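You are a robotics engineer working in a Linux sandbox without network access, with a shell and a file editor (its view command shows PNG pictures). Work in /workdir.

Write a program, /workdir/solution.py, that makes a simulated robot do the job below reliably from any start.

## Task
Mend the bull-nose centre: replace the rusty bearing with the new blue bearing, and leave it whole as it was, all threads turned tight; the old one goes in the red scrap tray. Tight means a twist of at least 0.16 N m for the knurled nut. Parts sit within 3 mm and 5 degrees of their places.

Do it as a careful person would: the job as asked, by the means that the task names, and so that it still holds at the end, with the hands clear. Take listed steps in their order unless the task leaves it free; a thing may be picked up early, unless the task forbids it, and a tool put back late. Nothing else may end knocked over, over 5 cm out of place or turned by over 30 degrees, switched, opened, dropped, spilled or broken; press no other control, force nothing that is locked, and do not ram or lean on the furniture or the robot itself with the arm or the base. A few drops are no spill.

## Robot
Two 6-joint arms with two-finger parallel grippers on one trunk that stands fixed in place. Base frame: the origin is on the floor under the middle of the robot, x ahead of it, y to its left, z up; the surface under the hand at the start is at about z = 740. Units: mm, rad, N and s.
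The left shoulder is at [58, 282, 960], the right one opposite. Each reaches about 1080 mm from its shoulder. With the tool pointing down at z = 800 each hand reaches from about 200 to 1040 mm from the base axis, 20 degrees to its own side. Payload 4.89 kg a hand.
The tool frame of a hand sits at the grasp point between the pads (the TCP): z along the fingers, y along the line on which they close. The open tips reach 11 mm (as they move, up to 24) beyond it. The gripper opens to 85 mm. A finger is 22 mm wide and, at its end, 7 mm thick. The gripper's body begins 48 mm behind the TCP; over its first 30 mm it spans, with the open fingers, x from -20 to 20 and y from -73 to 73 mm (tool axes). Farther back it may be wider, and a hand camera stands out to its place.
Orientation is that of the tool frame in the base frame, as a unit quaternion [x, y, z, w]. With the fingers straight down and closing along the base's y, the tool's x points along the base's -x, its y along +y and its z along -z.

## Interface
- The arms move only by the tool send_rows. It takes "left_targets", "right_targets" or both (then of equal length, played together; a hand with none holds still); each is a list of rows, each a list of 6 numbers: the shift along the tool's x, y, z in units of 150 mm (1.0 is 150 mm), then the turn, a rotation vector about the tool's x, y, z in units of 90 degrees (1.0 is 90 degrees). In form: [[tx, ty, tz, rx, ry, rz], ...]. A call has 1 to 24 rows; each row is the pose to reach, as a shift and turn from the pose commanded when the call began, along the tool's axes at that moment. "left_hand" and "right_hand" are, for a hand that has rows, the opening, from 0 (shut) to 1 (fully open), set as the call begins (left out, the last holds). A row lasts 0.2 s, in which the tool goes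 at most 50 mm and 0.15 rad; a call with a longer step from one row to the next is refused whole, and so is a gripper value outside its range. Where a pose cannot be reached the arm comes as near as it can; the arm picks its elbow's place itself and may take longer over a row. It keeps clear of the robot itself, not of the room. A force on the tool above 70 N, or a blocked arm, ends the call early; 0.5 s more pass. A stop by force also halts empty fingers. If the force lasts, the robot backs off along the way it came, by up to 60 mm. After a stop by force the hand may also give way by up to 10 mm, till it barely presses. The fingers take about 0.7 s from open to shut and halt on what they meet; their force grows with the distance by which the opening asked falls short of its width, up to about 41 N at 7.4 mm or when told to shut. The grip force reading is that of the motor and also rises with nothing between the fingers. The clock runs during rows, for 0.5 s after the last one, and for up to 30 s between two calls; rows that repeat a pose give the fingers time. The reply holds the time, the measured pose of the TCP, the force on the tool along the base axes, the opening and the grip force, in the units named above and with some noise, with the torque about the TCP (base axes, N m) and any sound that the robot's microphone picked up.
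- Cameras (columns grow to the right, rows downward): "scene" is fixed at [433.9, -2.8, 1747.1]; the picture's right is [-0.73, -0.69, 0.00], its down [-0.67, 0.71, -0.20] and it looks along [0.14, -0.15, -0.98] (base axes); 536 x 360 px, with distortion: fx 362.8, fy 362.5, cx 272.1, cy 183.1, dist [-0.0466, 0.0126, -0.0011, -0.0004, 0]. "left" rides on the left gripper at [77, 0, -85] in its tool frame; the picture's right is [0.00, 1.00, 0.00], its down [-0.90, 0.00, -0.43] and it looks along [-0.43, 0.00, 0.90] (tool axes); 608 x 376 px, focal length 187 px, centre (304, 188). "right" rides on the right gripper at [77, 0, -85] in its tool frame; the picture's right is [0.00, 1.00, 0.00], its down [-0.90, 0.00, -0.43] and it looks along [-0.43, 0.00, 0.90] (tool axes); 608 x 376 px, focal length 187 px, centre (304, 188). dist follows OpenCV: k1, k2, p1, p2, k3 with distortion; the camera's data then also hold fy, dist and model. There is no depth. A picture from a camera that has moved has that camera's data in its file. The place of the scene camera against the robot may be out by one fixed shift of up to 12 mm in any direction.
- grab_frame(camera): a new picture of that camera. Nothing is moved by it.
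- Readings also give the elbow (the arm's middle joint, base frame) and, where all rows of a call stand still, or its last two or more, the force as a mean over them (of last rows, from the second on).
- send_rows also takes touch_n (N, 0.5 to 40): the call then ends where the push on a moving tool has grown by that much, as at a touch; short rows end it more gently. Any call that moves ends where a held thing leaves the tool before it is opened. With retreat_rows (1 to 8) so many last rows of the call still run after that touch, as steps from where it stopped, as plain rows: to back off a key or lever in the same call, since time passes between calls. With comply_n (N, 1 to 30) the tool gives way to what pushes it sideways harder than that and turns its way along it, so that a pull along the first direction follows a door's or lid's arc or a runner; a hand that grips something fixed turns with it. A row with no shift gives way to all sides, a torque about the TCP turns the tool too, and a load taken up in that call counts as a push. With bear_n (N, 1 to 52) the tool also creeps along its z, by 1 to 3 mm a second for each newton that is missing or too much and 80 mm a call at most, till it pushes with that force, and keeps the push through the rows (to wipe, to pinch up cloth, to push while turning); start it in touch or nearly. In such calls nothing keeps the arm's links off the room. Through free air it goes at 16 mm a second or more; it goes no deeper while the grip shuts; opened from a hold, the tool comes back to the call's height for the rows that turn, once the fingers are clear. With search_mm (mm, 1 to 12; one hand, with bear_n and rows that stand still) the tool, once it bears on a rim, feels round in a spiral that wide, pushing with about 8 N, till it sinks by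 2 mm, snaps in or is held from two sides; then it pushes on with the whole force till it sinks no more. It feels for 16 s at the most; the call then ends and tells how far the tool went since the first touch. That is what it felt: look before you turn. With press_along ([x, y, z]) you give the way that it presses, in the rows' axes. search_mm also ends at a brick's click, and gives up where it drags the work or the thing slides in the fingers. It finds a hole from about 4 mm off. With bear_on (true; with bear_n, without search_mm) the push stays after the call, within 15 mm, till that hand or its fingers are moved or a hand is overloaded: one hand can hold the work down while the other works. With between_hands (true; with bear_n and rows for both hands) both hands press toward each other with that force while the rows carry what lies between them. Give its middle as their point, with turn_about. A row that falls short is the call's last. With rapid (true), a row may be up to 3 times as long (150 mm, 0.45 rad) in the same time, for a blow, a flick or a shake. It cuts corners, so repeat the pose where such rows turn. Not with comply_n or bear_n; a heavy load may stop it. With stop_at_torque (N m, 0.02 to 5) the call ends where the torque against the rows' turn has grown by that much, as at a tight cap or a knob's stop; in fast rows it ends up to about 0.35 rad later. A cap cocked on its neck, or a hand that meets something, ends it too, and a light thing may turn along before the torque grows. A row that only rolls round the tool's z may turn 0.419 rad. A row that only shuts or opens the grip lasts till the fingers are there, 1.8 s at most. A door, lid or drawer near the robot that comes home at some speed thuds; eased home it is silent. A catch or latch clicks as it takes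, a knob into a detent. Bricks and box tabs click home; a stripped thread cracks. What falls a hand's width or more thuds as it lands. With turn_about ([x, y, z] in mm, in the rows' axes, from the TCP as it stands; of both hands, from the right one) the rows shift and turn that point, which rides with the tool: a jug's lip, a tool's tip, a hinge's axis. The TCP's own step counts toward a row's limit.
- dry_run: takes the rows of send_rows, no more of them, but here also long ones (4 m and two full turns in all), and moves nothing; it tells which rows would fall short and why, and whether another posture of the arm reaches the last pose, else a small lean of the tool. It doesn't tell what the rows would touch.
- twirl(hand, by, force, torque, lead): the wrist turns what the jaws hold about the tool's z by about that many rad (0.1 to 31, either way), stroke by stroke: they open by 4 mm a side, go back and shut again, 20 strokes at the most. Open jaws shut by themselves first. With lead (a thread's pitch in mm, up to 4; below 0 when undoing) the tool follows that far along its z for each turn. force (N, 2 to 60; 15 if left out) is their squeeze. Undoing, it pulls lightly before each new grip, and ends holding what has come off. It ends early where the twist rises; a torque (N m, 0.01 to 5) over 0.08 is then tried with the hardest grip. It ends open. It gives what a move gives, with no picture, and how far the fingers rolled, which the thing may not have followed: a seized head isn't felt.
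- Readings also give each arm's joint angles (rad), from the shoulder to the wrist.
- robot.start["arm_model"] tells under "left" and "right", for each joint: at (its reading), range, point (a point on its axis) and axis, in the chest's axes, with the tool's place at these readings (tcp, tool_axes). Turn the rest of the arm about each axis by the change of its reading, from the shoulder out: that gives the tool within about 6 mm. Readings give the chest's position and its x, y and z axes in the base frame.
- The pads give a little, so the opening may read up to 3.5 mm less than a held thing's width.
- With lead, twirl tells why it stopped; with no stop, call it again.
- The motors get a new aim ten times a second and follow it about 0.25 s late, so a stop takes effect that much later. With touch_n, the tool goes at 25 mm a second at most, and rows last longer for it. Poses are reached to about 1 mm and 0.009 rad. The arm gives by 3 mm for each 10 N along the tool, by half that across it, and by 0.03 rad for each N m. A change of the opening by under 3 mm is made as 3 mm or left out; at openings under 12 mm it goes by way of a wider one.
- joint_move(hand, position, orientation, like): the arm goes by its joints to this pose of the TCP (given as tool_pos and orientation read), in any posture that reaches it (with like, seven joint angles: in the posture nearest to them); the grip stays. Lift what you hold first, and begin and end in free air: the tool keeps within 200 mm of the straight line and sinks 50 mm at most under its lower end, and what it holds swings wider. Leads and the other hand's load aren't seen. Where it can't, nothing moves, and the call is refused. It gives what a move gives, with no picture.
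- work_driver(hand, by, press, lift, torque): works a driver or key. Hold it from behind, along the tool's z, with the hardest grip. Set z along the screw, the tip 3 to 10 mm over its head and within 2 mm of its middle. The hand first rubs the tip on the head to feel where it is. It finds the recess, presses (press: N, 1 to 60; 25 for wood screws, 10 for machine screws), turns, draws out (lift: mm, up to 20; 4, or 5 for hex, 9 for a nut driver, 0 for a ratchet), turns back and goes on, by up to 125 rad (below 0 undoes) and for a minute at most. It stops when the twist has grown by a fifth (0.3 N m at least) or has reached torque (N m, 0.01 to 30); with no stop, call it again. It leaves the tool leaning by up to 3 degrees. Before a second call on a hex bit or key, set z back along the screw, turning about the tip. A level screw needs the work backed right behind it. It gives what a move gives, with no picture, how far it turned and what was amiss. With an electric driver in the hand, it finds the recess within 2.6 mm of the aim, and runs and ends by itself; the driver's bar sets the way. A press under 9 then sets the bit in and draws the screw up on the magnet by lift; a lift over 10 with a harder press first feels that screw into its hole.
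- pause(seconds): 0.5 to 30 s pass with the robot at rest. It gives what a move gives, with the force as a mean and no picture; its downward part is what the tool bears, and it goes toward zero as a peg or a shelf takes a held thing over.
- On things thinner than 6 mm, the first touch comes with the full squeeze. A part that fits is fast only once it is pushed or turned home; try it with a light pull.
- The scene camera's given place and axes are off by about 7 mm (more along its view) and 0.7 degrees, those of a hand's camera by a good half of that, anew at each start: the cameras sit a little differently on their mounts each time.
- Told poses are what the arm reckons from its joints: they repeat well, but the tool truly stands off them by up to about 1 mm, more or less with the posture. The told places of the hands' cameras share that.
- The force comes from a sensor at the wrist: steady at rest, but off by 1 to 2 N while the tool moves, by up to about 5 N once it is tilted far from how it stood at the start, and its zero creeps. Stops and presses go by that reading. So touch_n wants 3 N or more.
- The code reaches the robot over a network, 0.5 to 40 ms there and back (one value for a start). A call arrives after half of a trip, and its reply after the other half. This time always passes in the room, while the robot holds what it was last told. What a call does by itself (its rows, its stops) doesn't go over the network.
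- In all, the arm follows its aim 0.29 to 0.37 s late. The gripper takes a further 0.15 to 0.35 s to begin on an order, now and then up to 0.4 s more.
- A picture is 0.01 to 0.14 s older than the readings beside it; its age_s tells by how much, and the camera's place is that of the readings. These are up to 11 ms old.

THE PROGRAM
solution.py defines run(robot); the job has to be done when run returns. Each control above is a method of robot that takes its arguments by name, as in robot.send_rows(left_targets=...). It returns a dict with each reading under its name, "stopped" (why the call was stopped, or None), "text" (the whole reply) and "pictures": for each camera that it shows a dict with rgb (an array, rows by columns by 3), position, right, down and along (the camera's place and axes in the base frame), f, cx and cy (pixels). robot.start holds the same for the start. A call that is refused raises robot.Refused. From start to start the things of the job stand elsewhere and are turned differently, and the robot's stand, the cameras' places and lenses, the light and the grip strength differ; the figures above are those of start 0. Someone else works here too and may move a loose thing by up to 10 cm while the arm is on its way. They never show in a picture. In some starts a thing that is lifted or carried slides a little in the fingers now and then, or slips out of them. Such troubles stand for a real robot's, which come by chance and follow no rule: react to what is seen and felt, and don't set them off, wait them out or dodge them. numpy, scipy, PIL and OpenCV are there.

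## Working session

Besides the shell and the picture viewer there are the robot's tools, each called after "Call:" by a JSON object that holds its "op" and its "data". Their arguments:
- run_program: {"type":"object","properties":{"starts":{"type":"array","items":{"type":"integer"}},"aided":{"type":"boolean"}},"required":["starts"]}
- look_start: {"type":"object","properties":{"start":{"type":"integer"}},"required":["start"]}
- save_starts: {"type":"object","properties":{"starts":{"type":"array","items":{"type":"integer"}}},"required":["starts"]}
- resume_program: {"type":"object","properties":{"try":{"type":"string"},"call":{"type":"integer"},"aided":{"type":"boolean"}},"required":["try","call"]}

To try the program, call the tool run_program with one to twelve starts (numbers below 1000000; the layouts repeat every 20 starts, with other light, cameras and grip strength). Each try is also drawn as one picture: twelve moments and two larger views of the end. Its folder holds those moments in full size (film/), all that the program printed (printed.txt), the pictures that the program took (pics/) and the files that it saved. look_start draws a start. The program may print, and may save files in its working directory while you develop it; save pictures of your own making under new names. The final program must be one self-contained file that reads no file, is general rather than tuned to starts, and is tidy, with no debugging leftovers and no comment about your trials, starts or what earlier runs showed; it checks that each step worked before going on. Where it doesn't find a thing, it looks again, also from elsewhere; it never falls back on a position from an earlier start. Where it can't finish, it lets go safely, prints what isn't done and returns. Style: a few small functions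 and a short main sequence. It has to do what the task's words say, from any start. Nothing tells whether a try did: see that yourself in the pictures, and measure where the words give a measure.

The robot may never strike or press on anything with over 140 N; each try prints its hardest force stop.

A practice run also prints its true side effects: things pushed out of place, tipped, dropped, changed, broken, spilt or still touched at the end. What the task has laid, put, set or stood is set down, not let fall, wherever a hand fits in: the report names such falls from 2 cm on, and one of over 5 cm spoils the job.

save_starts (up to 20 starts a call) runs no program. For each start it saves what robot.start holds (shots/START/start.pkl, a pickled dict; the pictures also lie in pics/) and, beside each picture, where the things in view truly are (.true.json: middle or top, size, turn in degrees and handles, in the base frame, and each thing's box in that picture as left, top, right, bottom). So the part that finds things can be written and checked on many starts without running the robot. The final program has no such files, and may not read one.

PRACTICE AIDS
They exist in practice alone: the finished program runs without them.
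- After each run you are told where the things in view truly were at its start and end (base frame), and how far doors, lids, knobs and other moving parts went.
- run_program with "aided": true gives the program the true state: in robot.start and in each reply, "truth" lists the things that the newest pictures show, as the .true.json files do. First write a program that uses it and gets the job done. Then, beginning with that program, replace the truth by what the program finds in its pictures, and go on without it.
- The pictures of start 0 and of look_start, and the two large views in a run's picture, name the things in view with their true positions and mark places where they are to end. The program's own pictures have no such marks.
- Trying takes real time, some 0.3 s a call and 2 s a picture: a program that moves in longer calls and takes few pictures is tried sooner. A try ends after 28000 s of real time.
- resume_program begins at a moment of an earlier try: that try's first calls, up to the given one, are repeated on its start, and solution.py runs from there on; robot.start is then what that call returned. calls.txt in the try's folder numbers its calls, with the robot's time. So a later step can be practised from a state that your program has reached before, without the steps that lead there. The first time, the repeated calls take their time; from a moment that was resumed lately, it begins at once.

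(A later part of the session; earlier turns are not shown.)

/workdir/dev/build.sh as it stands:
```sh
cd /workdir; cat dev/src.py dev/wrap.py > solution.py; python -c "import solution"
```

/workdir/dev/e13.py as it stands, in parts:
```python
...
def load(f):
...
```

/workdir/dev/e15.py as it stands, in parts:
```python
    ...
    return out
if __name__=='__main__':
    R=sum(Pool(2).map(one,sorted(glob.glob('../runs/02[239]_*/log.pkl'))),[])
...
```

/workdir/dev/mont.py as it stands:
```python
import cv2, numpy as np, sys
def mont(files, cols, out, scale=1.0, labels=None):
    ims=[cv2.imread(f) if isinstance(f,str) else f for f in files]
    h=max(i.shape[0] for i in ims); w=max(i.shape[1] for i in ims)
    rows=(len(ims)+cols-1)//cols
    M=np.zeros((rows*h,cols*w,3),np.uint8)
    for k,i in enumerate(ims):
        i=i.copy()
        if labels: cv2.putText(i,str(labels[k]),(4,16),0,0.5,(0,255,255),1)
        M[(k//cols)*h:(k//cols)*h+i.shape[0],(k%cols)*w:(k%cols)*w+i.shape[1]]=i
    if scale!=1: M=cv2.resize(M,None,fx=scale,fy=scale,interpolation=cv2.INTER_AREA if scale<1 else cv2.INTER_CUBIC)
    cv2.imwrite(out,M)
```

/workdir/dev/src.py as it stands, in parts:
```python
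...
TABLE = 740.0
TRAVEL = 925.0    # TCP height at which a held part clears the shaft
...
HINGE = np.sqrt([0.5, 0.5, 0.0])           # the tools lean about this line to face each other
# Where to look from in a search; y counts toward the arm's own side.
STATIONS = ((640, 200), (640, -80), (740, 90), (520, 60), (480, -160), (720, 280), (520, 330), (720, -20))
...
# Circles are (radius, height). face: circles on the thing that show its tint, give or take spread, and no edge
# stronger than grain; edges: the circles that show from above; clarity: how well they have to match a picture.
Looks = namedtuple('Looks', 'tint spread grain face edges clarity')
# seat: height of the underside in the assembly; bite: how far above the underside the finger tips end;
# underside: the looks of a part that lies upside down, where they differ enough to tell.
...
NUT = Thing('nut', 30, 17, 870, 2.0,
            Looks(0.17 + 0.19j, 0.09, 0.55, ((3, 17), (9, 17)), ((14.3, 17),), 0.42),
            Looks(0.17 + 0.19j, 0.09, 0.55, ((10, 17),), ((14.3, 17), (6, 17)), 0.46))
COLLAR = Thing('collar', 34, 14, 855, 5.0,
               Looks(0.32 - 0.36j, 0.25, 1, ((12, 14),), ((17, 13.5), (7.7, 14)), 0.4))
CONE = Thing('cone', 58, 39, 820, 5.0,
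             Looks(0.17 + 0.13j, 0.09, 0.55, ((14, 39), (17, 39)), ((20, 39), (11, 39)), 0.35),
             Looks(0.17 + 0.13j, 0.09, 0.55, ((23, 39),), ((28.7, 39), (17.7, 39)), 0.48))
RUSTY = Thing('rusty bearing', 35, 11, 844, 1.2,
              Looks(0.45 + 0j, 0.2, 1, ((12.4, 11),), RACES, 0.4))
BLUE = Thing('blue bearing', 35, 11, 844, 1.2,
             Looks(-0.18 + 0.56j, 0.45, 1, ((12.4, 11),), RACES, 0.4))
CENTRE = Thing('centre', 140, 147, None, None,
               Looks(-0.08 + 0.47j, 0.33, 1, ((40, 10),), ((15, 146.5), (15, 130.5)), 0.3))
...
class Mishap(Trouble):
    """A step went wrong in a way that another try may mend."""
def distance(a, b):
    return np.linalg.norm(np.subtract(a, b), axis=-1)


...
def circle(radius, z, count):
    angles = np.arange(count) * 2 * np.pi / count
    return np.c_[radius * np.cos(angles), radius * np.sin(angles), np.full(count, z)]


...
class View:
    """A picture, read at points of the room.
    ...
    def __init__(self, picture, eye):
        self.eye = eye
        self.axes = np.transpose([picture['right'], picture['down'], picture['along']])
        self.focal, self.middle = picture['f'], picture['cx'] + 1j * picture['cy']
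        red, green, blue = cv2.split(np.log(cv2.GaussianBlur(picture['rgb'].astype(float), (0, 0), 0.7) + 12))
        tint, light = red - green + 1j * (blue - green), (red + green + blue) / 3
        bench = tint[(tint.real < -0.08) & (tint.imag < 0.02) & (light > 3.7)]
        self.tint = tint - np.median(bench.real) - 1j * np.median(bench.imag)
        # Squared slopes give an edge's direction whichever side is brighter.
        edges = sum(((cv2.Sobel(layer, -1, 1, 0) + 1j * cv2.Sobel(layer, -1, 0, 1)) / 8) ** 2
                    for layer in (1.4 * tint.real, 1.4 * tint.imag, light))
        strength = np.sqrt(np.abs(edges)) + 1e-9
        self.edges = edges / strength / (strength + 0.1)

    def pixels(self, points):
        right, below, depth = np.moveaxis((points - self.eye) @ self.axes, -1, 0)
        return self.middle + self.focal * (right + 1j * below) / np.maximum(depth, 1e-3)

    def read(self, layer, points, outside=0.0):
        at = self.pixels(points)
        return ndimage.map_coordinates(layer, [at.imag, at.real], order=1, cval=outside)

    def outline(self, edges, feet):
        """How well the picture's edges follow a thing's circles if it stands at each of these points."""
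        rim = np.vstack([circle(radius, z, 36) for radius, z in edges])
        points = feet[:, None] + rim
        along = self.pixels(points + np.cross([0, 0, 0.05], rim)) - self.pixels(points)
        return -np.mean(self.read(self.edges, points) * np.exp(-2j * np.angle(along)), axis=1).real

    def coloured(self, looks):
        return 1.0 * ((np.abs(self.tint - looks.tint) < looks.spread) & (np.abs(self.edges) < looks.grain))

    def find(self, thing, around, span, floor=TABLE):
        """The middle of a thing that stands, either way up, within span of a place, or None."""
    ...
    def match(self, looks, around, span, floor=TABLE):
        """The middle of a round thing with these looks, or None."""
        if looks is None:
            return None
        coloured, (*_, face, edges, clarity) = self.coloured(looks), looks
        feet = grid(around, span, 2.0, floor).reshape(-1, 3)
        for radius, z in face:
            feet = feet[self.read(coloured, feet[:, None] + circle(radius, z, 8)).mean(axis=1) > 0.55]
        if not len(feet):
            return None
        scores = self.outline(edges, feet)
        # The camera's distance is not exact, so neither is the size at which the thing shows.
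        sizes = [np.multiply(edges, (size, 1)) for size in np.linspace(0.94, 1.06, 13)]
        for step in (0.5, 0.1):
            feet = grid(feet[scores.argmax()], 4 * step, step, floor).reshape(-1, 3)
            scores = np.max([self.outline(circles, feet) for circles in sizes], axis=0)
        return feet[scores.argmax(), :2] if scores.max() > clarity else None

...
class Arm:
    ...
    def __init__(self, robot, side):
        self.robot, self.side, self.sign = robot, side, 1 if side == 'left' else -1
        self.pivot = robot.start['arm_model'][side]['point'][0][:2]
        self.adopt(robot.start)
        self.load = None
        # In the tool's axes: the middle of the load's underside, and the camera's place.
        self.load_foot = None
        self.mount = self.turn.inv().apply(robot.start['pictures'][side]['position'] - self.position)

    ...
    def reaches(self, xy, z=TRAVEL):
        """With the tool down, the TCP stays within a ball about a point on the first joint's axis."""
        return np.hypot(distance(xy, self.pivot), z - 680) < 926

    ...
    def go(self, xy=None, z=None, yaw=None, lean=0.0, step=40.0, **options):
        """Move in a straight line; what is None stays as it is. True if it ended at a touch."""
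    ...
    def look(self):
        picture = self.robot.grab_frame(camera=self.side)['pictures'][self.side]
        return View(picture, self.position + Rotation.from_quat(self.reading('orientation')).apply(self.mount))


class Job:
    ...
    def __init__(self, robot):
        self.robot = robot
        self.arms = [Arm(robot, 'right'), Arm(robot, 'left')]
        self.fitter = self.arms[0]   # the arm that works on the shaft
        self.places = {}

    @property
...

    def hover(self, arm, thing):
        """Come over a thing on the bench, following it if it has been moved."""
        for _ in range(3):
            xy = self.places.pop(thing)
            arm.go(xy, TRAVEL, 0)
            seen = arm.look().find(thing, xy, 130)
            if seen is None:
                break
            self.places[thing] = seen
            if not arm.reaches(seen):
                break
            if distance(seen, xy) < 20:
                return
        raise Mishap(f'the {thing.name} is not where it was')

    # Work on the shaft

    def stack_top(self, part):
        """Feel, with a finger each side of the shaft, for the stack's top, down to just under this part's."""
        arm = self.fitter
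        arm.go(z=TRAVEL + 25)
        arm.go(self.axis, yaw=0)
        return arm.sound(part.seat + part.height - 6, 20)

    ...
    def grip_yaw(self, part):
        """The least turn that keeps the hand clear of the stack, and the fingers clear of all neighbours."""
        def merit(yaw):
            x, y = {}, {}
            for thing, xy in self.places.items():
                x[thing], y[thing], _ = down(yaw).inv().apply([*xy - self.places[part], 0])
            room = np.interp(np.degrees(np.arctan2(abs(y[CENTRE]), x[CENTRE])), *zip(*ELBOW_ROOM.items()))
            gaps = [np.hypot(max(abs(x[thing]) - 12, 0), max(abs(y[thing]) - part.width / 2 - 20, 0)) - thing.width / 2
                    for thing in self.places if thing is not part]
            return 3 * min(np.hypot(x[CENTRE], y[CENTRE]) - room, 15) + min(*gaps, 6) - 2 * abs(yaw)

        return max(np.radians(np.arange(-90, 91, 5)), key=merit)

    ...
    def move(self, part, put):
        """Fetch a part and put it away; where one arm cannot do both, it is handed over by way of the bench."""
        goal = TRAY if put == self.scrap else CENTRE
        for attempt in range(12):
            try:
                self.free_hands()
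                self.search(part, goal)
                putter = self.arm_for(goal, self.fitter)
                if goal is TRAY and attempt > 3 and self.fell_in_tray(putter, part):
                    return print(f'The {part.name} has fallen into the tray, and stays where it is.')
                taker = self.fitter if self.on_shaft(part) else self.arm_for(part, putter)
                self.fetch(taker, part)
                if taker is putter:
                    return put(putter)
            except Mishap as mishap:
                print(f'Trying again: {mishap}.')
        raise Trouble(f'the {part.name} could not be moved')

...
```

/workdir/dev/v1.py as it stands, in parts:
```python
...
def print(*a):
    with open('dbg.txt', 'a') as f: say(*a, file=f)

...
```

Call:
{"op": "run_program", "data": {"starts": [113,114,115,116,117,118,119,120,70321,412544,900007,55510]}}

```text
start 113: the program ran to its end; ended at 741 s after 260 calls; force stops 0; side effects: none; picture: runs/043_start113/film.png
truly, at the start (base frame, mm): blue bearing middle [598.0, -44.0, 745.0], turned 16.0 degrees; centre cone middle [740.0, 50.0, 839.0], turned -90.0 degrees; brass clamp collar middle [740.0, 50.0, 862.0], turned -90.0 degrees; knurled nut middle [740.0, 50.0, 878.0], turned -90.0 degrees; centre scrap top [682.0, -179.0, 744.0], turned -90.0 degrees; red scrap tray middle [682.0, -179.0, 752.0], turned -90.0 degrees
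truly, at the end (base frame, mm): blue bearing middle [740.0, 50.0, 849.0], turned 16.0 degrees; centre cone middle [740.0, 50.0, 839.0], turned -90.0 degrees; brass clamp collar middle [740.0, 50.0, 862.0], turned -89.0 degrees; knurled nut middle [740.0, 50.0, 879.0], turned -27.0 degrees; rusty bearing middle [683.0, -181.0, 749.0], turned -89.0 degrees; centre scrap top [682.0, -179.0, 744.0], turned -90.0 degrees
Done: the blue bearing is in, the nut is tight and the rusty bearing is in the tray.

start 114: the program ran to its end; ended at 801 s after 293 calls; force stops 0; side effects: none; picture: runs/043_start114/film.png
truly, at the start (base frame, mm): blue bearing middle [670.0, -87.0, 745.0], turned -108.0 degrees; centre cone middle [840.0, 50.0, 839.0], turned -90.0 degrees; brass clamp collar middle [840.0, 50.0, 862.0], turned -90.0 degrees; knurled nut middle [840.0, 50.0, 878.0], turned -90.0 degrees; centre scrap top [882.0, -168.0, 744.0], turned -70.0 degrees
truly, at the end (base frame, mm): centre cone middle [840.0, 50.0, 839.0], turned -89.0 degrees; brass clamp collar middle [840.0, 50.0, 862.0], turned -90.0 degrees; knurled nut middle [840.0, 50.0, 879.0], turned 20.0 degrees; rusty bearing middle [884.0, -168.0, 749.0], turned -90.0 degrees; centre scrap top [882.0, -168.0, 744.0], turned -70.0 degrees
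Done: the blue bearing is in, the nut is tight and the rusty bearing is in the tray.

start 115: the program ran to its end; ended at 877 s after 347 calls; force stops 0; side effects: none; picture: runs/043_start115/film.png
truly, at the start (base frame, mm): blue bearing middle [488.0, -1.0, 745.0], turned 103.0 degrees; centre cone middle [640.0, 50.0, 839.0], turned -90.0 degrees; brass clamp collar middle [640.0, 50.0, 862.0], turned -90.0 degrees; knurled nut middle [640.0, 50.0, 878.0], turned -90.0 degrees; centre scrap top [527.0, -236.0, 744.0], turned -77.0 degrees; red scrap tray middle [527.0, -236.0, 752.0], turned -77.0 degrees
truly, at the end (base frame, mm): centre cone middle [640.0, 50.0, 839.0], turned -85.0 degrees; brass clamp collar middle [640.0, 50.0, 862.0], turned 4.0 degrees; knurled nut middle [640.0, 50.0, 879.0], turned -31.0 degrees; rusty bearing middle [531.0, -237.0, 749.0], turned -88.0 degrees; centre scrap top [527.0, -236.0, 744.0], turned -77.0 degrees; red scrap tray middle [527.0, -236.0, 752.0], turned -77.0 degrees
Trying again: the collar slipped out of the hand.
Trying again: the collar lay upside down.
Trying again: the nut slipped out of the hand.
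Done: the blue bearing is in, the nut is tight and the rusty bearing is in the tray.

start 116: the program ran to its end; ended at 728 s after 263 calls; force stops 0; side effects: none; picture: runs/043_start116/film.png
truly, at the start (base frame, mm): blue bearing middle [806.0, -147.0, 745.0], turned 138.0 degrees; centre cone middle [740.0, -50.0, 839.0], turned -90.0 degrees; brass clamp collar middle [740.0, -50.0, 862.0], turned -90.0 degrees; knurled nut middle [740.0, -50.0, 878.0], turned -90.0 degrees; centre scrap top [866.0, -284.0, 744.0], turned -91.0 degrees
truly, at the end (base frame, mm): centre cone middle [740.0, -50.0, 839.0], turned -90.0 degrees; brass clamp collar middle [740.0, -50.0, 862.0], turned -90.0 degrees; knurled nut middle [740.0, -50.0, 879.0], turned -8.0 degrees; rusty bearing middle [870.0, -284.0, 749.0], turned -90.0 degrees; centre scrap top [866.0, -284.0, 744.0], turned -91.0 degrees
Done: the blue bearing is in, the nut is tight and the rusty bearing is in the tray.

start 117: the program ran to its end; ended at 814 s after 305 calls; force stops 0; side effects: none; picture: runs/043_start117/film.png
truly, at the start (base frame, mm): blue bearing middle [720.0, -86.0, 745.0], turned 97.0 degrees; centre cone middle [640.0, 50.0, 839.0], turned -90.0 degrees; brass clamp collar middle [640.0, 50.0, 862.0], turned -90.0 degrees; knurled nut middle [640.0, 50.0, 878.0], turned -90.0 degrees; centre scrap top [515.0, -153.0, 744.0], turned -100.0 degrees; red scrap tray middle [515.0, -153.0, 752.0], turned -100.0 degrees
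truly, at the end (base frame, mm): blue bearing middle [640.0, 50.0, 849.0], turned 98.0 degrees; centre cone middle [640.0, 50.0, 839.0], turned -90.0 degrees; brass clamp collar middle [640.0, 50.0, 862.0], turned -90.0 degrees; knurled nut middle [640.0, 50.0, 879.0], turned -30.0 degrees; rusty bearing middle [517.0, -153.0, 749.0], turned -90.0 degrees; centre scrap top [515.0, -153.0, 744.0], turned -100.0 degrees
Trying again: the cone slipped out of the hand.
Trying again: the collar is not where it was.
Done: the blue bearing is in, the nut is tight and the rusty bearing is in the tray.

start 118: the program ran to its end; ended at 747 s after 258 calls; force stops 0; side effects: none; picture: runs/043_start118/film.png
truly, at the start (base frame, mm): blue bearing middle [766.0, 0.0, 745.0], turned -65.0 degrees; centre cone middle [640.0, 0.0, 839.0], turned -90.0 degrees; brass clamp collar middle [640.0, 0.0, 862.0], turned -90.0 degrees; knurled nut middle [640.0, 0.0, 878.0], turned -90.0 degrees; centre scrap top [644.0, -251.0, 744.0], turned -123.0 degrees; red scrap tray middle [644.0, -251.0, 752.0], turned -123.0 degrees
truly, at the end (base frame, mm): blue bearing middle [640.0, 0.0, 849.0], turned -40.0 degrees; centre cone middle [640.0, 0.0, 839.0], turned -90.0 degrees; brass clamp collar middle [640.0, 0.0, 862.0], turned -82.0 degrees; knurled nut middle [640.0, 0.0, 879.0], turned -27.0 degrees; rusty bearing middle [649.0, -250.0, 749.0], turned -90.0 degrees; centre scrap top [644.0, -251.0, 744.0], turned -123.0 degrees
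Done: the blue bearing is in, the nut is tight and the rusty bearing is in the tray.

start 119: the program ran to its end; ended at 751 s after 276 calls; force stops 0; side effects: none; picture: runs/043_start119/film.png
truly, at the start (base frame, mm): blue bearing middle [573.0, -85.0, 745.0], turned 152.0 degrees; centre cone middle [640.0, 50.0, 839.0], turned -90.0 degrees; brass clamp collar middle [640.0, 50.0, 862.0], turned -90.0 degrees; knurled nut middle [640.0, 50.0, 878.0], turned -90.0 degrees; centre scrap top [679.0, -280.0, 744.0], turned -91.0 degrees; leaflet middle [836.0, 79.0, 873.0], turned -86.0 degrees; red scrap tray middle [679.0, -280.0, 752.0], turned -91.0 degrees
truly, at the end (base frame, mm): blue bearing middle [640.0, 50.0, 849.0], turned 152.0 degrees; centre cone middle [640.0, 51.0, 839.0], turned -90.0 degrees; brass clamp collar middle [640.0, 50.0, 862.0], turned -90.0 degrees; knurled nut middle [640.0, 50.0, 879.0], turned -33.0 degrees; rusty bearing middle [682.0, -280.0, 749.0], turned -90.0 degrees; centre scrap top [679.0, -280.0, 744.0], turned -91.0 degrees
Trying again: the collar is no longer there.
Done: the blue bearing is in, the nut is tight and the rusty bearing is in the tray.

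start 120: the program ran to its end; ended at 866 s after 324 calls; force stops 0; side effects: none; picture: runs/043_start120/film.png
truly, at the start (base frame, mm): blue bearing middle [525.0, 41.0, 745.0], turned -58.0 degrees; centre cone middle [640.0, 50.0, 839.0], turned -90.0 degrees; brass clamp collar middle [640.0, 50.0, 862.0], turned -90.0 degrees; knurled nut middle [640.0, 50.0, 878.0], turned -90.0 degrees; centre scrap top [667.0, -128.0, 744.0], turned 137.0 degrees; red scrap tray middle [667.0, -128.0, 752.0], turned 137.0 degrees
truly, at the end (base frame, mm): blue bearing middle [640.0, 50.0, 849.0], turned -58.0 degrees; centre cone middle [640.0, 50.0, 839.0], turned -90.0 degrees; brass clamp collar middle [640.0, 50.0, 862.0], turned -83.0 degrees; knurled nut middle [640.0, 50.0, 879.0], turned -26.0 degrees; rusty bearing middle [671.0, -130.0, 749.0], turned -90.0 degrees; centre scrap top [667.0, -128.0, 744.0], turned 137.0 degrees
Trying again: the blue bearing is not down on its seat.
Trying again: the cone slipped out of the hand.
Trying again: the cone is not down on its seat.
Done: the blue bearing is in, the nut is tight and the rusty bearing is in the tray.

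start 70321: the program ran to its end; ended at 804 s after 296 calls; force stops 0; side effects: none; picture: runs/043_start70321/film.png
truly, at the start (base frame, mm): blue bearing middle [662.0, 18.0, 745.0], turned 162.0 degrees; centre cone middle [740.0, 50.0, 839.0], turned -90.0 degrees; brass clamp collar middle [740.0, 50.0, 862.0], turned -90.0 degrees; knurled nut middle [740.0, 50.0, 878.0], turned -90.0 degrees; centre scrap top [758.0, -96.0, 744.0], turned -5.0 degrees
truly, at the end (base frame, mm): centre cone middle [740.0, 50.0, 839.0], turned -90.0 degrees; brass clamp collar middle [740.0, 50.0, 862.0], turned -90.0 degrees; knurled nut middle [740.0, 50.0, 879.0], turned -29.0 degrees; rusty bearing middle [763.0, -97.0, 749.0], turned -97.0 degrees; centre scrap top [758.0, -96.0, 744.0], turned -5.0 degrees
Trying again: the nut is no longer there.
Trying again: the nut is not where it was.
Done: the blue bearing is in, the nut is tight and the rusty bearing is in the tray.

start 412544: the program ran to its end; ended at 825 s after 438 calls; force stops 0; side effects: none; picture: runs/043_start412544/film.png
truly, at the start (base frame, mm): blue bearing middle [664.0, -35.0, 745.0], turned -100.0 degrees; centre cone middle [840.0, 50.0, 839.0], turned -90.0 degrees; brass clamp collar middle [840.0, 50.0, 862.0], turned -90.0 degrees; knurled nut middle [840.0, 50.0, 878.0], turned -90.0 degrees; centre scrap top [899.0, -159.0, 744.0], turned -100.0 degrees
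truly, at the end (base frame, mm): centre cone middle [840.0, 50.0, 839.0], turned -90.0 degrees; brass clamp collar middle [664.0, 229.0, 747.0], turned 19.0 degrees; knurled nut middle [764.0, -62.0, 748.0], turned 70.0 degrees; rusty bearing middle [903.0, -164.0, 749.0], turned -82.0 degrees; centre scrap top [899.0, -159.0, 744.0], turned -100.0 degrees
Trying again: the collar slipped out of the hand.
Trying again: the collar is not where it was.
Trying again: the rusty bearing slipped out of the hand.
Trying again: the collar slipped out of the hand.
Trying again: the collar slipped out of the hand.
Trying again: the collar is not where it was.
Trying again: the collar is not where it was.
Trying again: the collar is not where it was.
Trying again: the collar is not where it was.
Trying again: the collar is not where it was.
Trying again: the collar is not where it was.
Trying again: the collar is not where it was.
Trying again: the collar is not where it was.
Trying again: the collar is not where it was.
Trying again: the collar is not where it was.
Stopped: the collar could not be moved. Not done: fit the collar, fit the nut

start 900007: the program ran to its end; ended at 739 s after 269 calls; force stops 0; side effects: none; picture: runs/043_start900007/film.png
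truly, at the start (base frame, mm): blue bearing middle [710.0, -75.0, 745.0], turned -72.0 degrees; centre cone middle [690.0, 50.0, 839.0], turned -90.0 degrees; brass clamp collar middle [690.0, 50.0, 862.0], turned -90.0 degrees; knurled nut middle [690.0, 50.0, 878.0], turned -90.0 degrees; centre scrap top [608.0, -192.0, 744.0], turned -90.0 degrees; leaflet middle [943.0, 137.0, 873.0], turned -107.0 degrees; red scrap tray middle [608.0, -192.0, 752.0], turned -90.0 degrees
truly, at the end (base frame, mm): blue bearing middle [690.0, 50.0, 849.0], turned -99.0 degrees; centre cone middle [690.0, 50.0, 839.0], turned -90.0 degrees; brass clamp collar middle [690.0, 50.0, 862.0], turned -90.0 degrees; knurled nut middle [690.0, 50.0, 879.0], turned -28.0 degrees; rusty bearing middle [612.0, -193.0, 749.0], turned -90.0 degrees; centre scrap top [608.0, -192.0, 744.0], turned -90.0 degrees
Trying again: the blue bearing is no longer there.
Done: the blue bearing is in, the nut is tight and the rusty bearing is in the tray.

start 55510: the program ran to its end; ended at 789 s after 296 calls; force stops 0; side effects: none; picture: runs/043_start55510/film.png
truly, at the start (base frame, mm): blue bearing middle [860.0, 37.0, 745.0], turned -100.0 degrees; centre cone middle [740.0, 0.0, 839.0], turned -90.0 degrees; brass clamp collar middle [740.0, 0.0, 862.0], turned -90.0 degrees; knurled nut middle [740.0, 0.0, 878.0], turned -90.0 degrees; centre scrap top [673.0, -161.0, 744.0], turned -124.0 degrees; red scrap tray middle [673.0, -161.0, 752.0], turned -124.0 degrees
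truly, at the end (base frame, mm): blue bearing middle [740.0, 0.0, 849.0], turned -90.0 degrees; centre cone middle [740.0, 0.0, 839.0], turned -106.0 degrees; brass clamp collar middle [740.0, 0.0, 862.0], turned -90.0 degrees; knurled nut middle [740.0, 0.0, 879.0], turned -24.0 degrees; rusty bearing middle [678.0, -162.0, 749.0], turned -90.0 degrees; centre scrap top [673.0, -161.0, 744.0], turned -124.0 degrees
Trying again: the cone is no longer there.
Done: the blue bearing is in, the nut is tight and the rusty bearing is in the tray.
```

```bash
cd /workdir/dev; cat > e17.py <<'EOF'
import glob,json,sys
from src import *
from PIL import Image
run=sys.argv[1]; thing=globals()[sys.argv[2]]; lo,hi=int(sys.argv[3]),int(sys.argv[4])
for f in sorted(glob.glob(f'../runs/{run}/pics/*.png')):
    n=int(f.split('/')[-1].split('_')[0])
    if not lo<=n<=hi or 'scene' in f: continue
    j=json.load(open(f[:-3]+'json')); j['rgb']=np.array(Image.open(f).convert('RGB'))
    v=View(j,np.array(j['position'])); xy=v.find(thing,(680,0),420)
    sc=lambda p: v.outline(thing.looks.edges,np.array([[*p,TABLE]]))[0].round(2)
    t=v.find(thing,(664,229),12)
    print(f.split('/')[-1],np.round(j['position']),None if xy is None else (xy.round(),sc(xy)),'| true:',None if t is None else sc(t), np.round(v.pixels(np.array([664,229,750.]))))
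EOF
ls ../runs/043_start412544/pics/*.png | wc -l; python e17.py 043_start412544 COLLAR 250 365
```

```text
85
258_right.png [ 824. -164. 1011.] None | true: None (742-97j)
264_right.png [ 824. -162.  886.] None | true: None (1629-498j)
267_right.png [ 824. -163. 1010.] None | true: None (743-99j)
274_left.png [ 585.  -38. 1009.] (array([706.,  96.]), np.float64(0.8)) | true: None (490+160j)
277_left.png [588. -33. 885.] (array([705.,  93.]), np.float64(0.7)) | true: None (620+201j)
299_left.png [ 623.  183. 1009.] (array([707.,  99.]), np.float64(0.72)) | true: None (338+133j)
303_left.png [624. 184. 913.] (array([706., 100.]), np.float64(0.67)) | true: None (355+150j)
326_left.png [ 635.   96. 1009.] (array([707.,  97.]), np.float64(0.77)) | true: None (405+123j)
329_left.png [635.  96. 888.] (array([706.,  97.]), np.float64(0.66)) | true: None (485+143j)
343_left.png [ 634.   95. 1009.] (array([717.,  46.]), np.float64(0.67)) | true: None (406+124j)
345_left.png [ 645.   45. 1009.] (array([718.,  45.]), np.float64(0.75)) | true: None (447+115j)
348_left.png [646.  43. 888.] (array([714.,  44.]), np.float64(0.54)) | true: None (568+127j)
361_left.png [ 642.   43. 1009.] None | true: None (447+117j)
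364_left.png [ 563.  202. 1173.] None | true: None (315+147j)
```

View /workdir/runs/043_start412544/film.png

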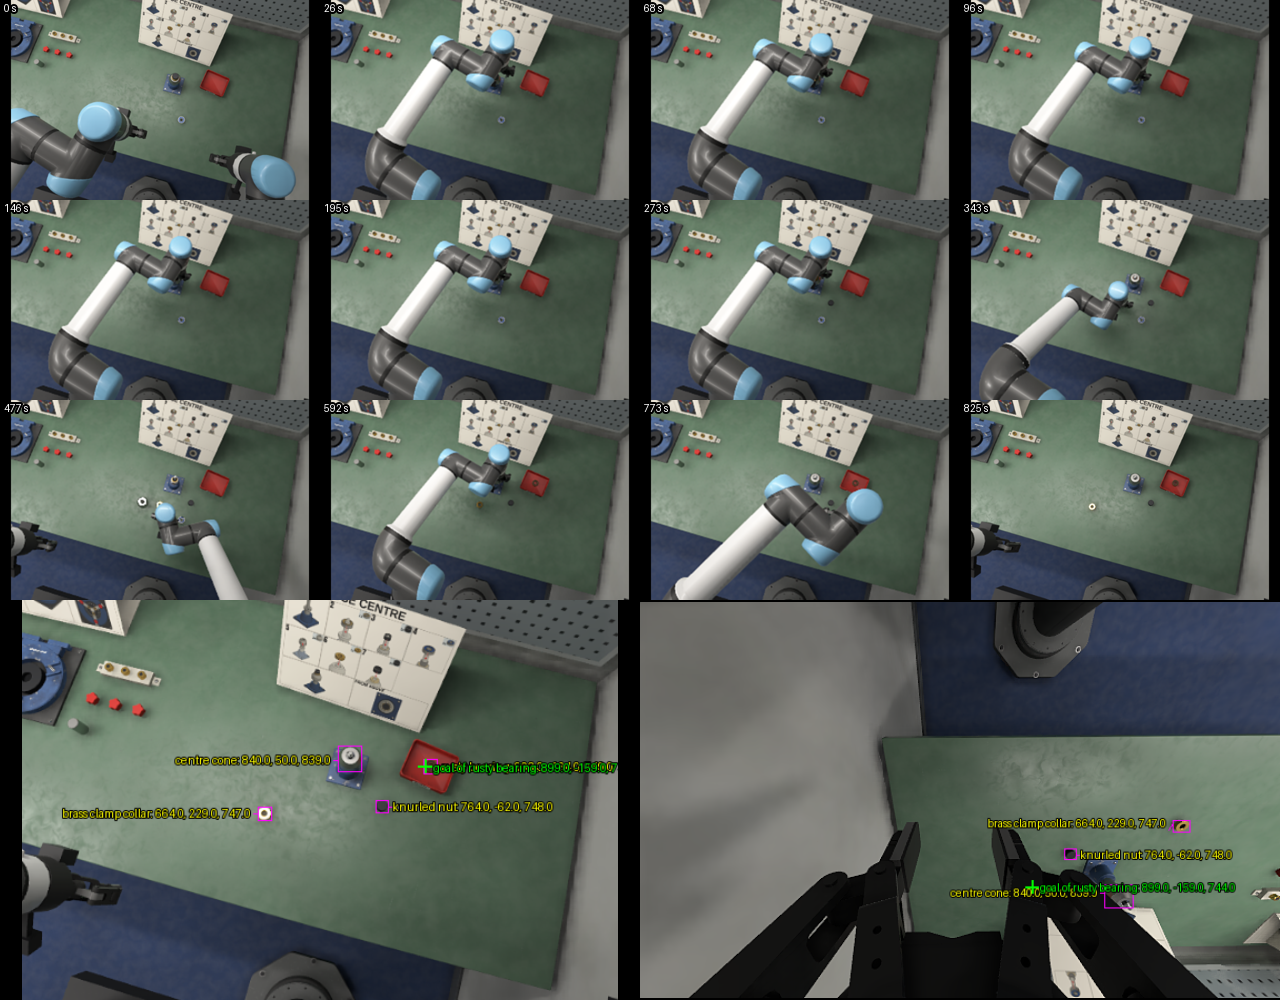

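```bash
cd /workdir/dev; python e17.py 043_start412544 COLLAR 364 395; python - <<'EOF'
import glob,json
from src import *
from PIL import Image
from mont import mont
ims=[];labs=[]
for f in sorted(glob.glob('../runs/043_start412544/pics/*.png')):
    n=int(f.split('/')[-1].split('_')[0])
    if not 361<=n<=390 or 'scene' in f: continue
    j=json.load(open(f[:-3]+'json')); j['rgb']=np.array(Image.open(f).convert('RGB'))
    v=View(j,np.array(j['position'])); c=v.pixels(np.array([664,229,750.])); r=int(abs(v.pixels(np.array([664,269,750.]))-c))+2
    im=cv2.getRectSubPix(j['rgb'][...,::-1].copy(),(2*r,2*r),(float(c.real),float(c.imag)))
    ims.append(cv2.resize(im,(200,200),interpolation=cv2.INTER_CUBIC)); labs.append(str(n))
    print(n,v.read(v.tint,np.array([664,229,740.])+circle(12,14,4)).round(2))
mont(ims,6,'m1.png',labels=labs)
EOF
```

```text
364_left.png [ 563.  202. 1173.] None | true: None (315+147j)
367_left.png [ 562.  -78. 1174.] None | true: None (437+148j)
369_left.png [ 663.   90. 1174.] (array([660., 232.]), np.float64(0.75)) | true: 0.75 (371+99j)
372_left.png [ 442.   62. 1173.] (array([658., 233.]), np.float64(0.77)) | true: 0.77 (369+194j)
375_left.png [ 586.  230. 1009.] None | true: None (303+158j)
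377_left.png [ 562.  201. 1173.] None | true: None (316+148j)
380_left.png [ 562.  -78. 1174.] None | true: None (438+147j)
382_left.png [ 663.   90. 1174.] (array([660., 232.]), np.float64(0.75)) | true: 0.75 (371+99j)
386_left.png [ 443.   61. 1174.] (array([658., 232.]), np.float64(0.77)) | true: 0.77 (369+194j)
389_left.png [ 586.  230. 1009.] None | true: None (303+159j)
391_left.png [ 562.  201. 1173.] None | true: None (316+148j)
394_left.png [ 564.  -79. 1175.] None | true: None (439+147j)
361 [0.23+0.j   0.23-0.12j 0.26-0.11j 0.23+0.j  ]
364 [0.2 +0.01j 0.23+0.12j 0.23+0.1j  0.21+0.08j]
367 [0.18-0.02j 0.23-0.01j 0.26+0.01j 0.22+0.04j]
369 [0.22+0.01j 0.23-0.05j 0.24-0.2j  0.22+0.04j]
372 [0.15-0.13j 0.29-0.3j  0.26-0.31j 0.23-0.23j]
375 [0.19+0.02j 0.23+0.09j 0.23+0.06j 0.22+0.01j]
377 [0.18+0.07j 0.23+0.1j  0.23+0.04j 0.19+0.09j]
380 [0.17+0.02j 0.23+0.02j 0.27+0.02j 0.23+0.1j ]
382 [0.22+0.03j 0.24-0.05j 0.24-0.2j  0.23+0.03j]
386 [0.16-0.14j 0.31-0.3j  0.28-0.28j 0.26-0.22j]
389 [0.2 +0.01j 0.24+0.06j 0.23+0.09j 0.21-0.j  ]
```

View /workdir/dev/m1.png

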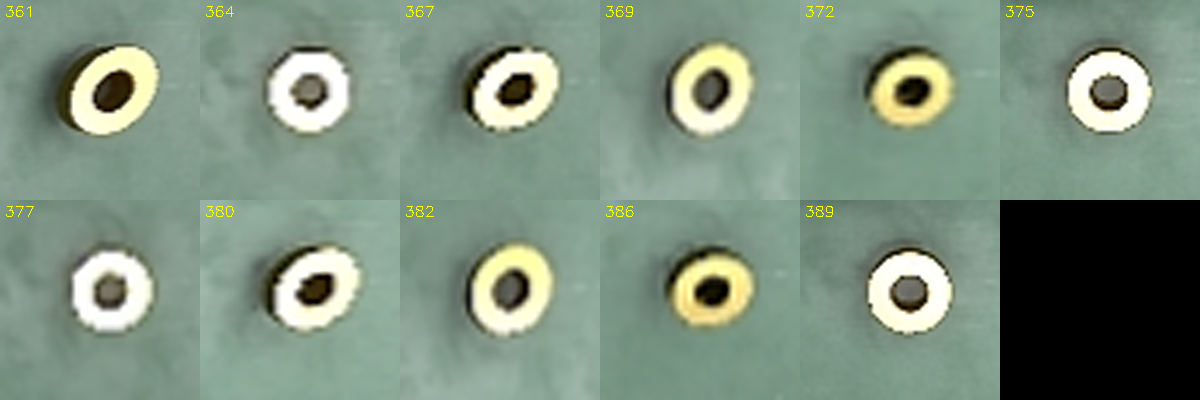

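```bash
cd /workdir/dev; cp src.py src_v3.py; python - <<'EOF'
s=open('src.py').read()
def rep(a,b):
    global s
    assert s.count(a)==1,(s.count(a),a)
    s=s.replace(a,b)
rep('''        self.tint = tint - np.median(bench.real) - 1j * np.median(bench.imag)
''','''        self.tint = tint - np.median(bench.real) - 1j * np.median(bench.imag)
        self.glare = green > np.log(250)   # metal that mirrors a lamp is too bright to show its tint
''')
rep('''    def coloured(self, looks):
        return 1.0 * ((np.abs(self.tint - looks.tint) < looks.spread) & (np.abs(self.edges) < looks.grain))
''','''    def coloured(self, looks, glare=False):
        return 1.0 * (((np.abs(self.tint - looks.tint) < looks.spread) | glare) & (np.abs(self.edges) < looks.grain))
''')
rep('self.coloured(looks), looks','self.coloured(looks, self.glare), looks')
a=s.index('    def hover('); b=s.index('    # Work on the shaft')
s=s[:a]+'''    def hover(self, arm, thing):
        """Come over a thing on the bench; follow it if it has been moved, and turn the camera if it does not show."""
        xy = self.places.pop(thing)
        for yaw in (0, 0, 1, -1):
            arm.go(xy, TRAVEL, yaw)
            seen = arm.look().find(thing, xy, 130)
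            if seen is None:
                continue
            self.places[thing] = seen
            if not arm.reaches(seen):
                break
            if distance(seen, xy) < 20:
                return
            xy = seen
        raise Mishap(f'the {thing.name} is not where it was')

'''+s[b:]
open('src.py','w').write(s)
EOF
awk 'length>120{print FILENAME": "FNR}' src.py
python e17.py 043_start412544 COLLAR 361 378
cat > e18.py <<'EOF'
import pickle,glob,sys
from src import *
from multiprocessing import Pool
def one(f):
    out=[]; n=0
    for e in pickle.load(open(f,'rb')):
        if e['pos'] is None: continue
        last=e['tag'].split('/')[-2]
        if last not in('hover','search'): continue
        v=View(e['pic'],e['pic']['position']); g=v.glare
        if g.mean()<2e-4: continue
        n+=1
        for th in (NUT,COLLAR,CONE,RUSTY,BLUE)+((CENTRE,) if last=='search' else ()):
            args=(th,e['pos'],130) if last=='hover' else (th,(680,0),420)
            v.glare=g; a=v.find(*args)
            if a is None: continue
            v.glare=False; b=v.find(*args)
            if b is None or distance(a,b)>3:
                near=min(e['truth'],key=lambda t:distance(t.get('centre',[0,0])[:2],a)) if e['truth'] else {}
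                out.append(f"{f.split('/')[-2]} {e['n']} {last} {th.name} new {a.round()} {v.outline(th.looks.edges,np.array([[*a,TABLE]]))[0]:.2f} old {None if b is None else b.round()} | {near.get('name')} {near.get('centre')}")
    return n,out
if __name__=='__main__':
    R=Pool(2).map(one,sorted(glob.glob('../runs/03[234]_*/log.pkl')))
    o=sum([r[1] for r in R],[]); print('pictures with glare',sum(r[0] for r in R),'changed',len(o)); print('\n'.join(o[:45]))
EOF
time python e18.py
```

```text
361_left.png [ 642.   43. 1009.] (array([661., 231.]), np.float64(0.8)) | true: 0.8 (447+117j)
364_left.png [ 563.  202. 1173.] (array([660., 233.]), np.float64(0.74)) | true: 0.74 (315+147j)
367_left.png [ 562.  -78. 1174.] (array([659., 232.]), np.float64(0.78)) | true: 0.78 (437+148j)
369_left.png [ 663.   90. 1174.] (array([660., 232.]), np.float64(0.75)) | true: 0.75 (371+99j)
372_left.png [ 442.   62. 1173.] (array([658., 233.]), np.float64(0.77)) | true: 0.77 (369+194j)
375_left.png [ 586.  230. 1009.] (array([660., 233.]), np.float64(0.76)) | true: 0.76 (303+158j)
377_left.png [ 562.  201. 1173.] (array([660., 233.]), np.float64(0.75)) | true: 0.75 (316+148j)
pictures with glare 118 changed 22
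032_start69 154 hover collar new [614. -57.] 0.78 old None | brass clamp collar [614.0, -62.0, 747.0]
032_start69 154 hover rusty bearing new [615. -55.] 0.61 old None | brass clamp collar [614.0, -62.0, 747.0]
032_start70 231 hover rusty bearing new [636. 198.] 0.56 old None | brass clamp collar [640.0, 200.0, 747.0]
032_start70 231 hover blue bearing new [636. 198.] 0.56 old None | brass clamp collar [640.0, 200.0, 747.0]
032_start71 206 hover rusty bearing new [643. 200.] 0.59 old None | brass clamp collar [640.0, 204.0, 747.0]
032_start71 206 hover blue bearing new [643. 200.] 0.59 old None | brass clamp collar [640.0, 204.0, 747.0]
032_start73 201 hover rusty bearing new [608.  95.] 0.55 old None | brass clamp collar [611.0, 95.0, 747.0]
032_start73 201 hover blue bearing new [608.  95.] 0.55 old None | brass clamp collar [611.0, 95.0, 747.0]
033_start82 153 hover nut new [538. 228.] 0.25 old None | brass clamp collar [537.0, 226.0, 747.0]
033_start82 153 hover collar new [538. 229.] 0.79 old [538. 226.] | brass clamp collar [537.0, 226.0, 747.0]
033_start82 153 hover rusty bearing new [538. 230.] 0.57 old None | brass clamp collar [537.0, 226.0, 747.0]
033_start84 185 hover collar new [709.  69.] 0.40 old None | centre cone [697.0, 62.0, 759.0]
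034_start100 201 hover collar new [549. 268.] 0.40 old None | centre cone [539.0, 271.0, 759.0]
034_start89 140 hover nut new [615. -63.] 0.29 old None | brass clamp collar [614.0, -62.0, 747.0]
034_start89 140 hover collar new [616. -61.] 0.69 old None | brass clamp collar [614.0, -62.0, 747.0]
034_start89 140 hover rusty bearing new [616. -60.] 0.54 old [ 780. -199.] | brass clamp collar [614.0, -62.0, 747.0]
034_start89 149 hover nut new [615. -63.] 0.19 old None | brass clamp collar [614.0, -62.0, 747.0]
034_start94 172 hover nut new [768. -64.] 0.40 old None | brass clamp collar [765.0, -61.0, 747.0]
034_start97 206 hover rusty bearing new [537. 247.] 0.60 old None | brass clamp collar [540.0, 251.0, 747.0]
034_start97 206 hover blue bearing new [537. 247.] 0.60 old None | brass clamp collar [540.0, 251.0, 747.0]
034_start99 210 hover rusty bearing new [538. 245.] 0.57 old None | brass clamp collar [537.0, 246.0, 747.0]
034_start99 210 hover blue bearing new [538. 245.] 0.57 old None | brass clamp collar [537.0, 246.0, 747.0]
real	1m5.365s
user	1m51.655s
sys	0m11.809s
```

```bash
cd /workdir/dev; python - <<'EOF'
s=open('src.py').read()
def rep(a,b):
    global s
    assert s.count(a)==1,(s.count(a),a)
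    s=s.replace(a,b)
rep('''        self.glare = green > np.log(250)   # metal that mirrors a lamp is too bright to show its tint
''','''        self.glare = green > np.log(250)
''')
rep('''    def coloured(self, looks, glare=False):
        return 1.0 * (((np.abs(self.tint - looks.tint) < looks.spread) | glare) & (np.abs(self.edges) < looks.grain))
''','''    def coloured(self, looks):
        tinted = (np.abs(self.tint - looks.tint) < looks.spread) | (self.glare & looks.shiny)
        return 1.0 * (tinted & (np.abs(self.edges) < looks.grain))
''')
rep('''        coloured, (*_, face, edges, clarity) = self.coloured(looks, self.glare), looks
''','''        coloured = self.coloured(looks)
''')
rep('for radius, z in face:','for radius, z in looks.face:')
rep('scores = self.outline(edges, feet)','scores = self.outline(looks.edges, feet)')
rep('np.multiply(edges, (size, 1))','np.multiply(looks.edges, (size, 1))')
rep('scores.max() > clarity','scores.max() > looks.clarity')
rep('''# stronger than grain; edges: the circles that show from above; clarity: how well they have to match a picture.
Looks = namedtuple('Looks', 'tint spread grain face edges clarity')
''','''# stronger than grain; edges: the circles that show from above; clarity: how well they have to match a picture;
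# shiny: the face can mirror a lamp, and is then too bright to show its tint.
Looks = namedtuple('Looks', 'tint spread grain face edges clarity shiny', defaults=[False])
''')
rep('((17, 13.5), (7.7, 14)), 0.4))','((17, 13.5), (7.7, 14)), 0.46, True))')
rep('((20, 39), (11, 39)), 0.35),','((20, 39), (11, 39)), 0.35, True),')
rep('((28.7, 39), (17.7, 39)), 0.48))','((28.7, 39), (17.7, 39)), 0.48, True))')
rep('''# Where to look from in a search;''','''SLANTS = (0, 0, 1, -1)                     # yaws for one look or grip after another
# Where to look from in a search;''')
rep('for yaw in (0, 0, 1, -1):','for yaw in SLANTS:')
rep('''        self.places = {}
''','''        self.slant = 0               # the yaw preferred for the next grip
        self.places = {}
''')
rep('''"""The least turn that keeps''','''"""A yaw that keeps''')
rep('- 2 * abs(yaw)\n','- 2 * abs(yaw - self.slant)\n')
rep('''        for attempt in range(12):
''','''        for attempt, self.slant in enumerate(3 * SLANTS):
''')
s=s.replace('''        for attempt, self.slant in enumerate(3 * SLANTS):
''','''        for attempt, slant in enumerate(3 * SLANTS):
            self.slant = slant
''')
open('src.py','w').write(s)
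EOF
awk 'length>120{print FILENAME": "FNR}' src.py; sed -i 's/for th in (NUT,COLLAR,CONE,RUSTY,BLUE)+.*/for th in (COLLAR,CONE):/; s/03\[234\]_/0[23][2349]_/' e18.py; python e18.py; python e17.py 043_start412544 COLLAR 361 378 | cut -c1-90; bash build.sh; grep -n "^3[45][0-9] " ../runs/043_start412544/calls.txt | tr '\n' ' '
```

```text
pictures with glare 251 changed 6
022_start35 164 hover collar new [569. -61.] 0.73 old None | brass clamp collar [565.0, -62.0, 747.0]
022_start35 170 hover collar new [569. -62.] 0.73 old None | brass clamp collar [565.0, -62.0, 747.0]
023_start53 169 search collar new [665. 165.] 0.74 old [1082.  144.] | brass clamp collar [664.0, 162.0, 747.0]
032_start69 154 hover collar new [614. -57.] 0.78 old None | brass clamp collar [614.0, -62.0, 747.0]
033_start82 153 hover collar new [538. 229.] 0.79 old None | brass clamp collar [537.0, 226.0, 747.0]
034_start89 140 hover collar new [616. -61.] 0.69 old None | brass clamp collar [614.0, -62.0, 747.0]
361_left.png [ 642.   43. 1009.] (array([661., 231.]), np.float64(0.8)) | true: 0.8 (447+1
364_left.png [ 563.  202. 1173.] (array([660., 233.]), np.float64(0.74)) | true: 0.74 (315
367_left.png [ 562.  -78. 1174.] (array([659., 232.]), np.float64(0.78)) | true: 0.78 (437
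369_left.png [ 663.   90. 1174.] (array([660., 232.]), np.float64(0.75)) | true: 0.75 (371
372_left.png [ 442.   62. 1173.] (array([658., 233.]), np.float64(0.77)) | true: 0.77 (369
375_left.png [ 586.  230. 1009.] (array([660., 233.]), np.float64(0.76)) | true: 0.76 (303
377_left.png [ 562.  201. 1173.] (array([660., 233.]), np.float64(0.75)) | true: 0.75 (316
340:340 700.2 s send_rows 341:341 701.4 s send_rows 342:342 701.4 s grab_frame 343:343 703.5 s send_rows 344:344 703.5 s grab_frame 345:345 706.3 s send_rows 346:346 707.5 s send_rows 347:347 707.5 s grab_frame 348:348 709.9 s send_rows 349:349 709.9 s grab_frame 350:350 712.6 s send_rows 351:351 713.8 s send_rows 352:352 713.8 s grab_frame 353:353 716.6 s send_rows 354:354 717.8 s send_rows 355:355 717.8 s grab_frame 356:356 719.9 s send_rows 357:357 720.0 s grab_frame 358:358 722.8 s send_rows 359:359 724.0 s send_rows 
```

Call:
{"op": "run_program", "data": {"starts": [412544,120,69,89], "aided": true}}

```text
start 412544: the program ran to its end; ended at 779 s after 294 calls; force stops 0; side effects: none; picture: runs/044_start412544/film.png
truly, at the start (base frame, mm): blue bearing middle [664.0, -35.0, 745.0], turned -100.0 degrees; centre cone middle [840.0, 50.0, 839.0], turned -90.0 degrees; brass clamp collar middle [840.0, 50.0, 862.0], turned -90.0 degrees; knurled nut middle [840.0, 50.0, 878.0], turned -90.0 degrees; centre scrap top [899.0, -159.0, 744.0], turned -100.0 degrees
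truly, at the end (base frame, mm): centre cone middle [840.0, 50.0, 839.0], turned -93.0 degrees; brass clamp collar middle [840.0, 50.0, 862.0], turned -90.0 degrees; knurled nut middle [840.0, 50.0, 879.0], turned 22.0 degrees; rusty bearing middle [903.0, -164.0, 749.0], turned -90.0 degrees; centre scrap top [899.0, -159.0, 744.0], turned -100.0 degrees
Done: the blue bearing is in, the nut is tight and the rusty bearing is in the tray.

start 120: the program ran to its end; ended at 749 s after 278 calls; force stops 0; side effects: none; picture: runs/044_start120/film.png
truly, at the start (base frame, mm): blue bearing middle [525.0, 41.0, 745.0], turned -58.0 degrees; centre cone middle [640.0, 50.0, 839.0], turned -90.0 degrees; brass clamp collar middle [640.0, 50.0, 862.0], turned -90.0 degrees; knurled nut middle [640.0, 50.0, 878.0], turned -90.0 degrees; centre scrap top [667.0, -128.0, 744.0], turned 137.0 degrees; red scrap tray middle [667.0, -128.0, 752.0], turned 137.0 degrees
truly, at the end (base frame, mm): blue bearing middle [640.0, 50.0, 849.0], turned -58.0 degrees; centre cone middle [640.0, 50.0, 839.0], turned -88.0 degrees; brass clamp collar middle [640.0, 50.0, 862.0], turned -90.0 degrees; knurled nut middle [640.0, 50.0, 879.0], turned -32.0 degrees; rusty bearing middle [670.0, -129.0, 749.0], turned -90.0 degrees; centre scrap top [667.0, -128.0, 744.0], turned 137.0 degrees
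Done: the blue bearing is in, the nut is tight and the rusty bearing is in the tray.

start 69: the program ran to its end; ended at 749 s after 272 calls; force stops 0; side effects: none; picture: runs/044_start69/film.png
truly, at the start (base frame, mm): blue bearing middle [695.0, -80.0, 745.0], turned -141.0 degrees; centre cone middle [690.0, 50.0, 839.0], turned -90.0 degrees; brass clamp collar middle [690.0, 50.0, 862.0], turned -90.0 degrees; knurled nut middle [690.0, 50.0, 878.0], turned -90.0 degrees; centre scrap top [653.0, -185.0, 744.0], turned 179.0 degrees; red scrap tray middle [653.0, -185.0, 752.0], turned 179.0 degrees
truly, at the end (base frame, mm): blue bearing middle [690.0, 50.0, 849.0], turned -171.0 degrees; centre cone middle [690.0, 50.0, 839.0], turned -90.0 degrees; brass clamp collar middle [690.0, 50.0, 862.0], turned -90.0 degrees; knurled nut middle [690.0, 50.0, 879.0], turned -32.0 degrees; rusty bearing middle [658.0, -187.0, 749.0], turned -90.0 degrees; centre scrap top [653.0, -185.0, 744.0], turned 179.0 degrees
Trying again: the cone slipped out of the hand.
Done: the blue bearing is in, the nut is tight and the rusty bearing is in the tray.

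start 89: the program ran to its end; ended at 740 s after 261 calls; force stops 0; side effects: none; picture: runs/044_start89/film.png
truly, at the start (base frame, mm): blue bearing middle [695.0, -80.0, 745.0], turned -141.0 degrees; centre cone middle [690.0, 50.0, 839.0], turned -90.0 degrees; brass clamp collar middle [690.0, 50.0, 862.0], turned -90.0 degrees; knurled nut middle [690.0, 50.0, 878.0], turned -90.0 degrees; centre scrap top [653.0, -185.0, 744.0], turned 179.0 degrees; red scrap tray middle [653.0, -185.0, 752.0], turned 179.0 degrees
truly, at the end (base frame, mm): blue bearing middle [690.0, 50.0, 849.0], turned -170.0 degrees; centre cone middle [690.0, 50.0, 839.0], turned -90.0 degrees; brass clamp collar middle [690.0, 50.0, 862.0], turned -90.0 degrees; knurled nut middle [690.0, 50.0, 879.0], turned -28.0 degrees; rusty bearing middle [658.0, -186.0, 749.0], turned -90.0 degrees; centre scrap top [653.0, -185.0, 744.0], turned 179.0 degrees
Done: the blue bearing is in, the nut is tight and the rusty bearing is in the tray.
```

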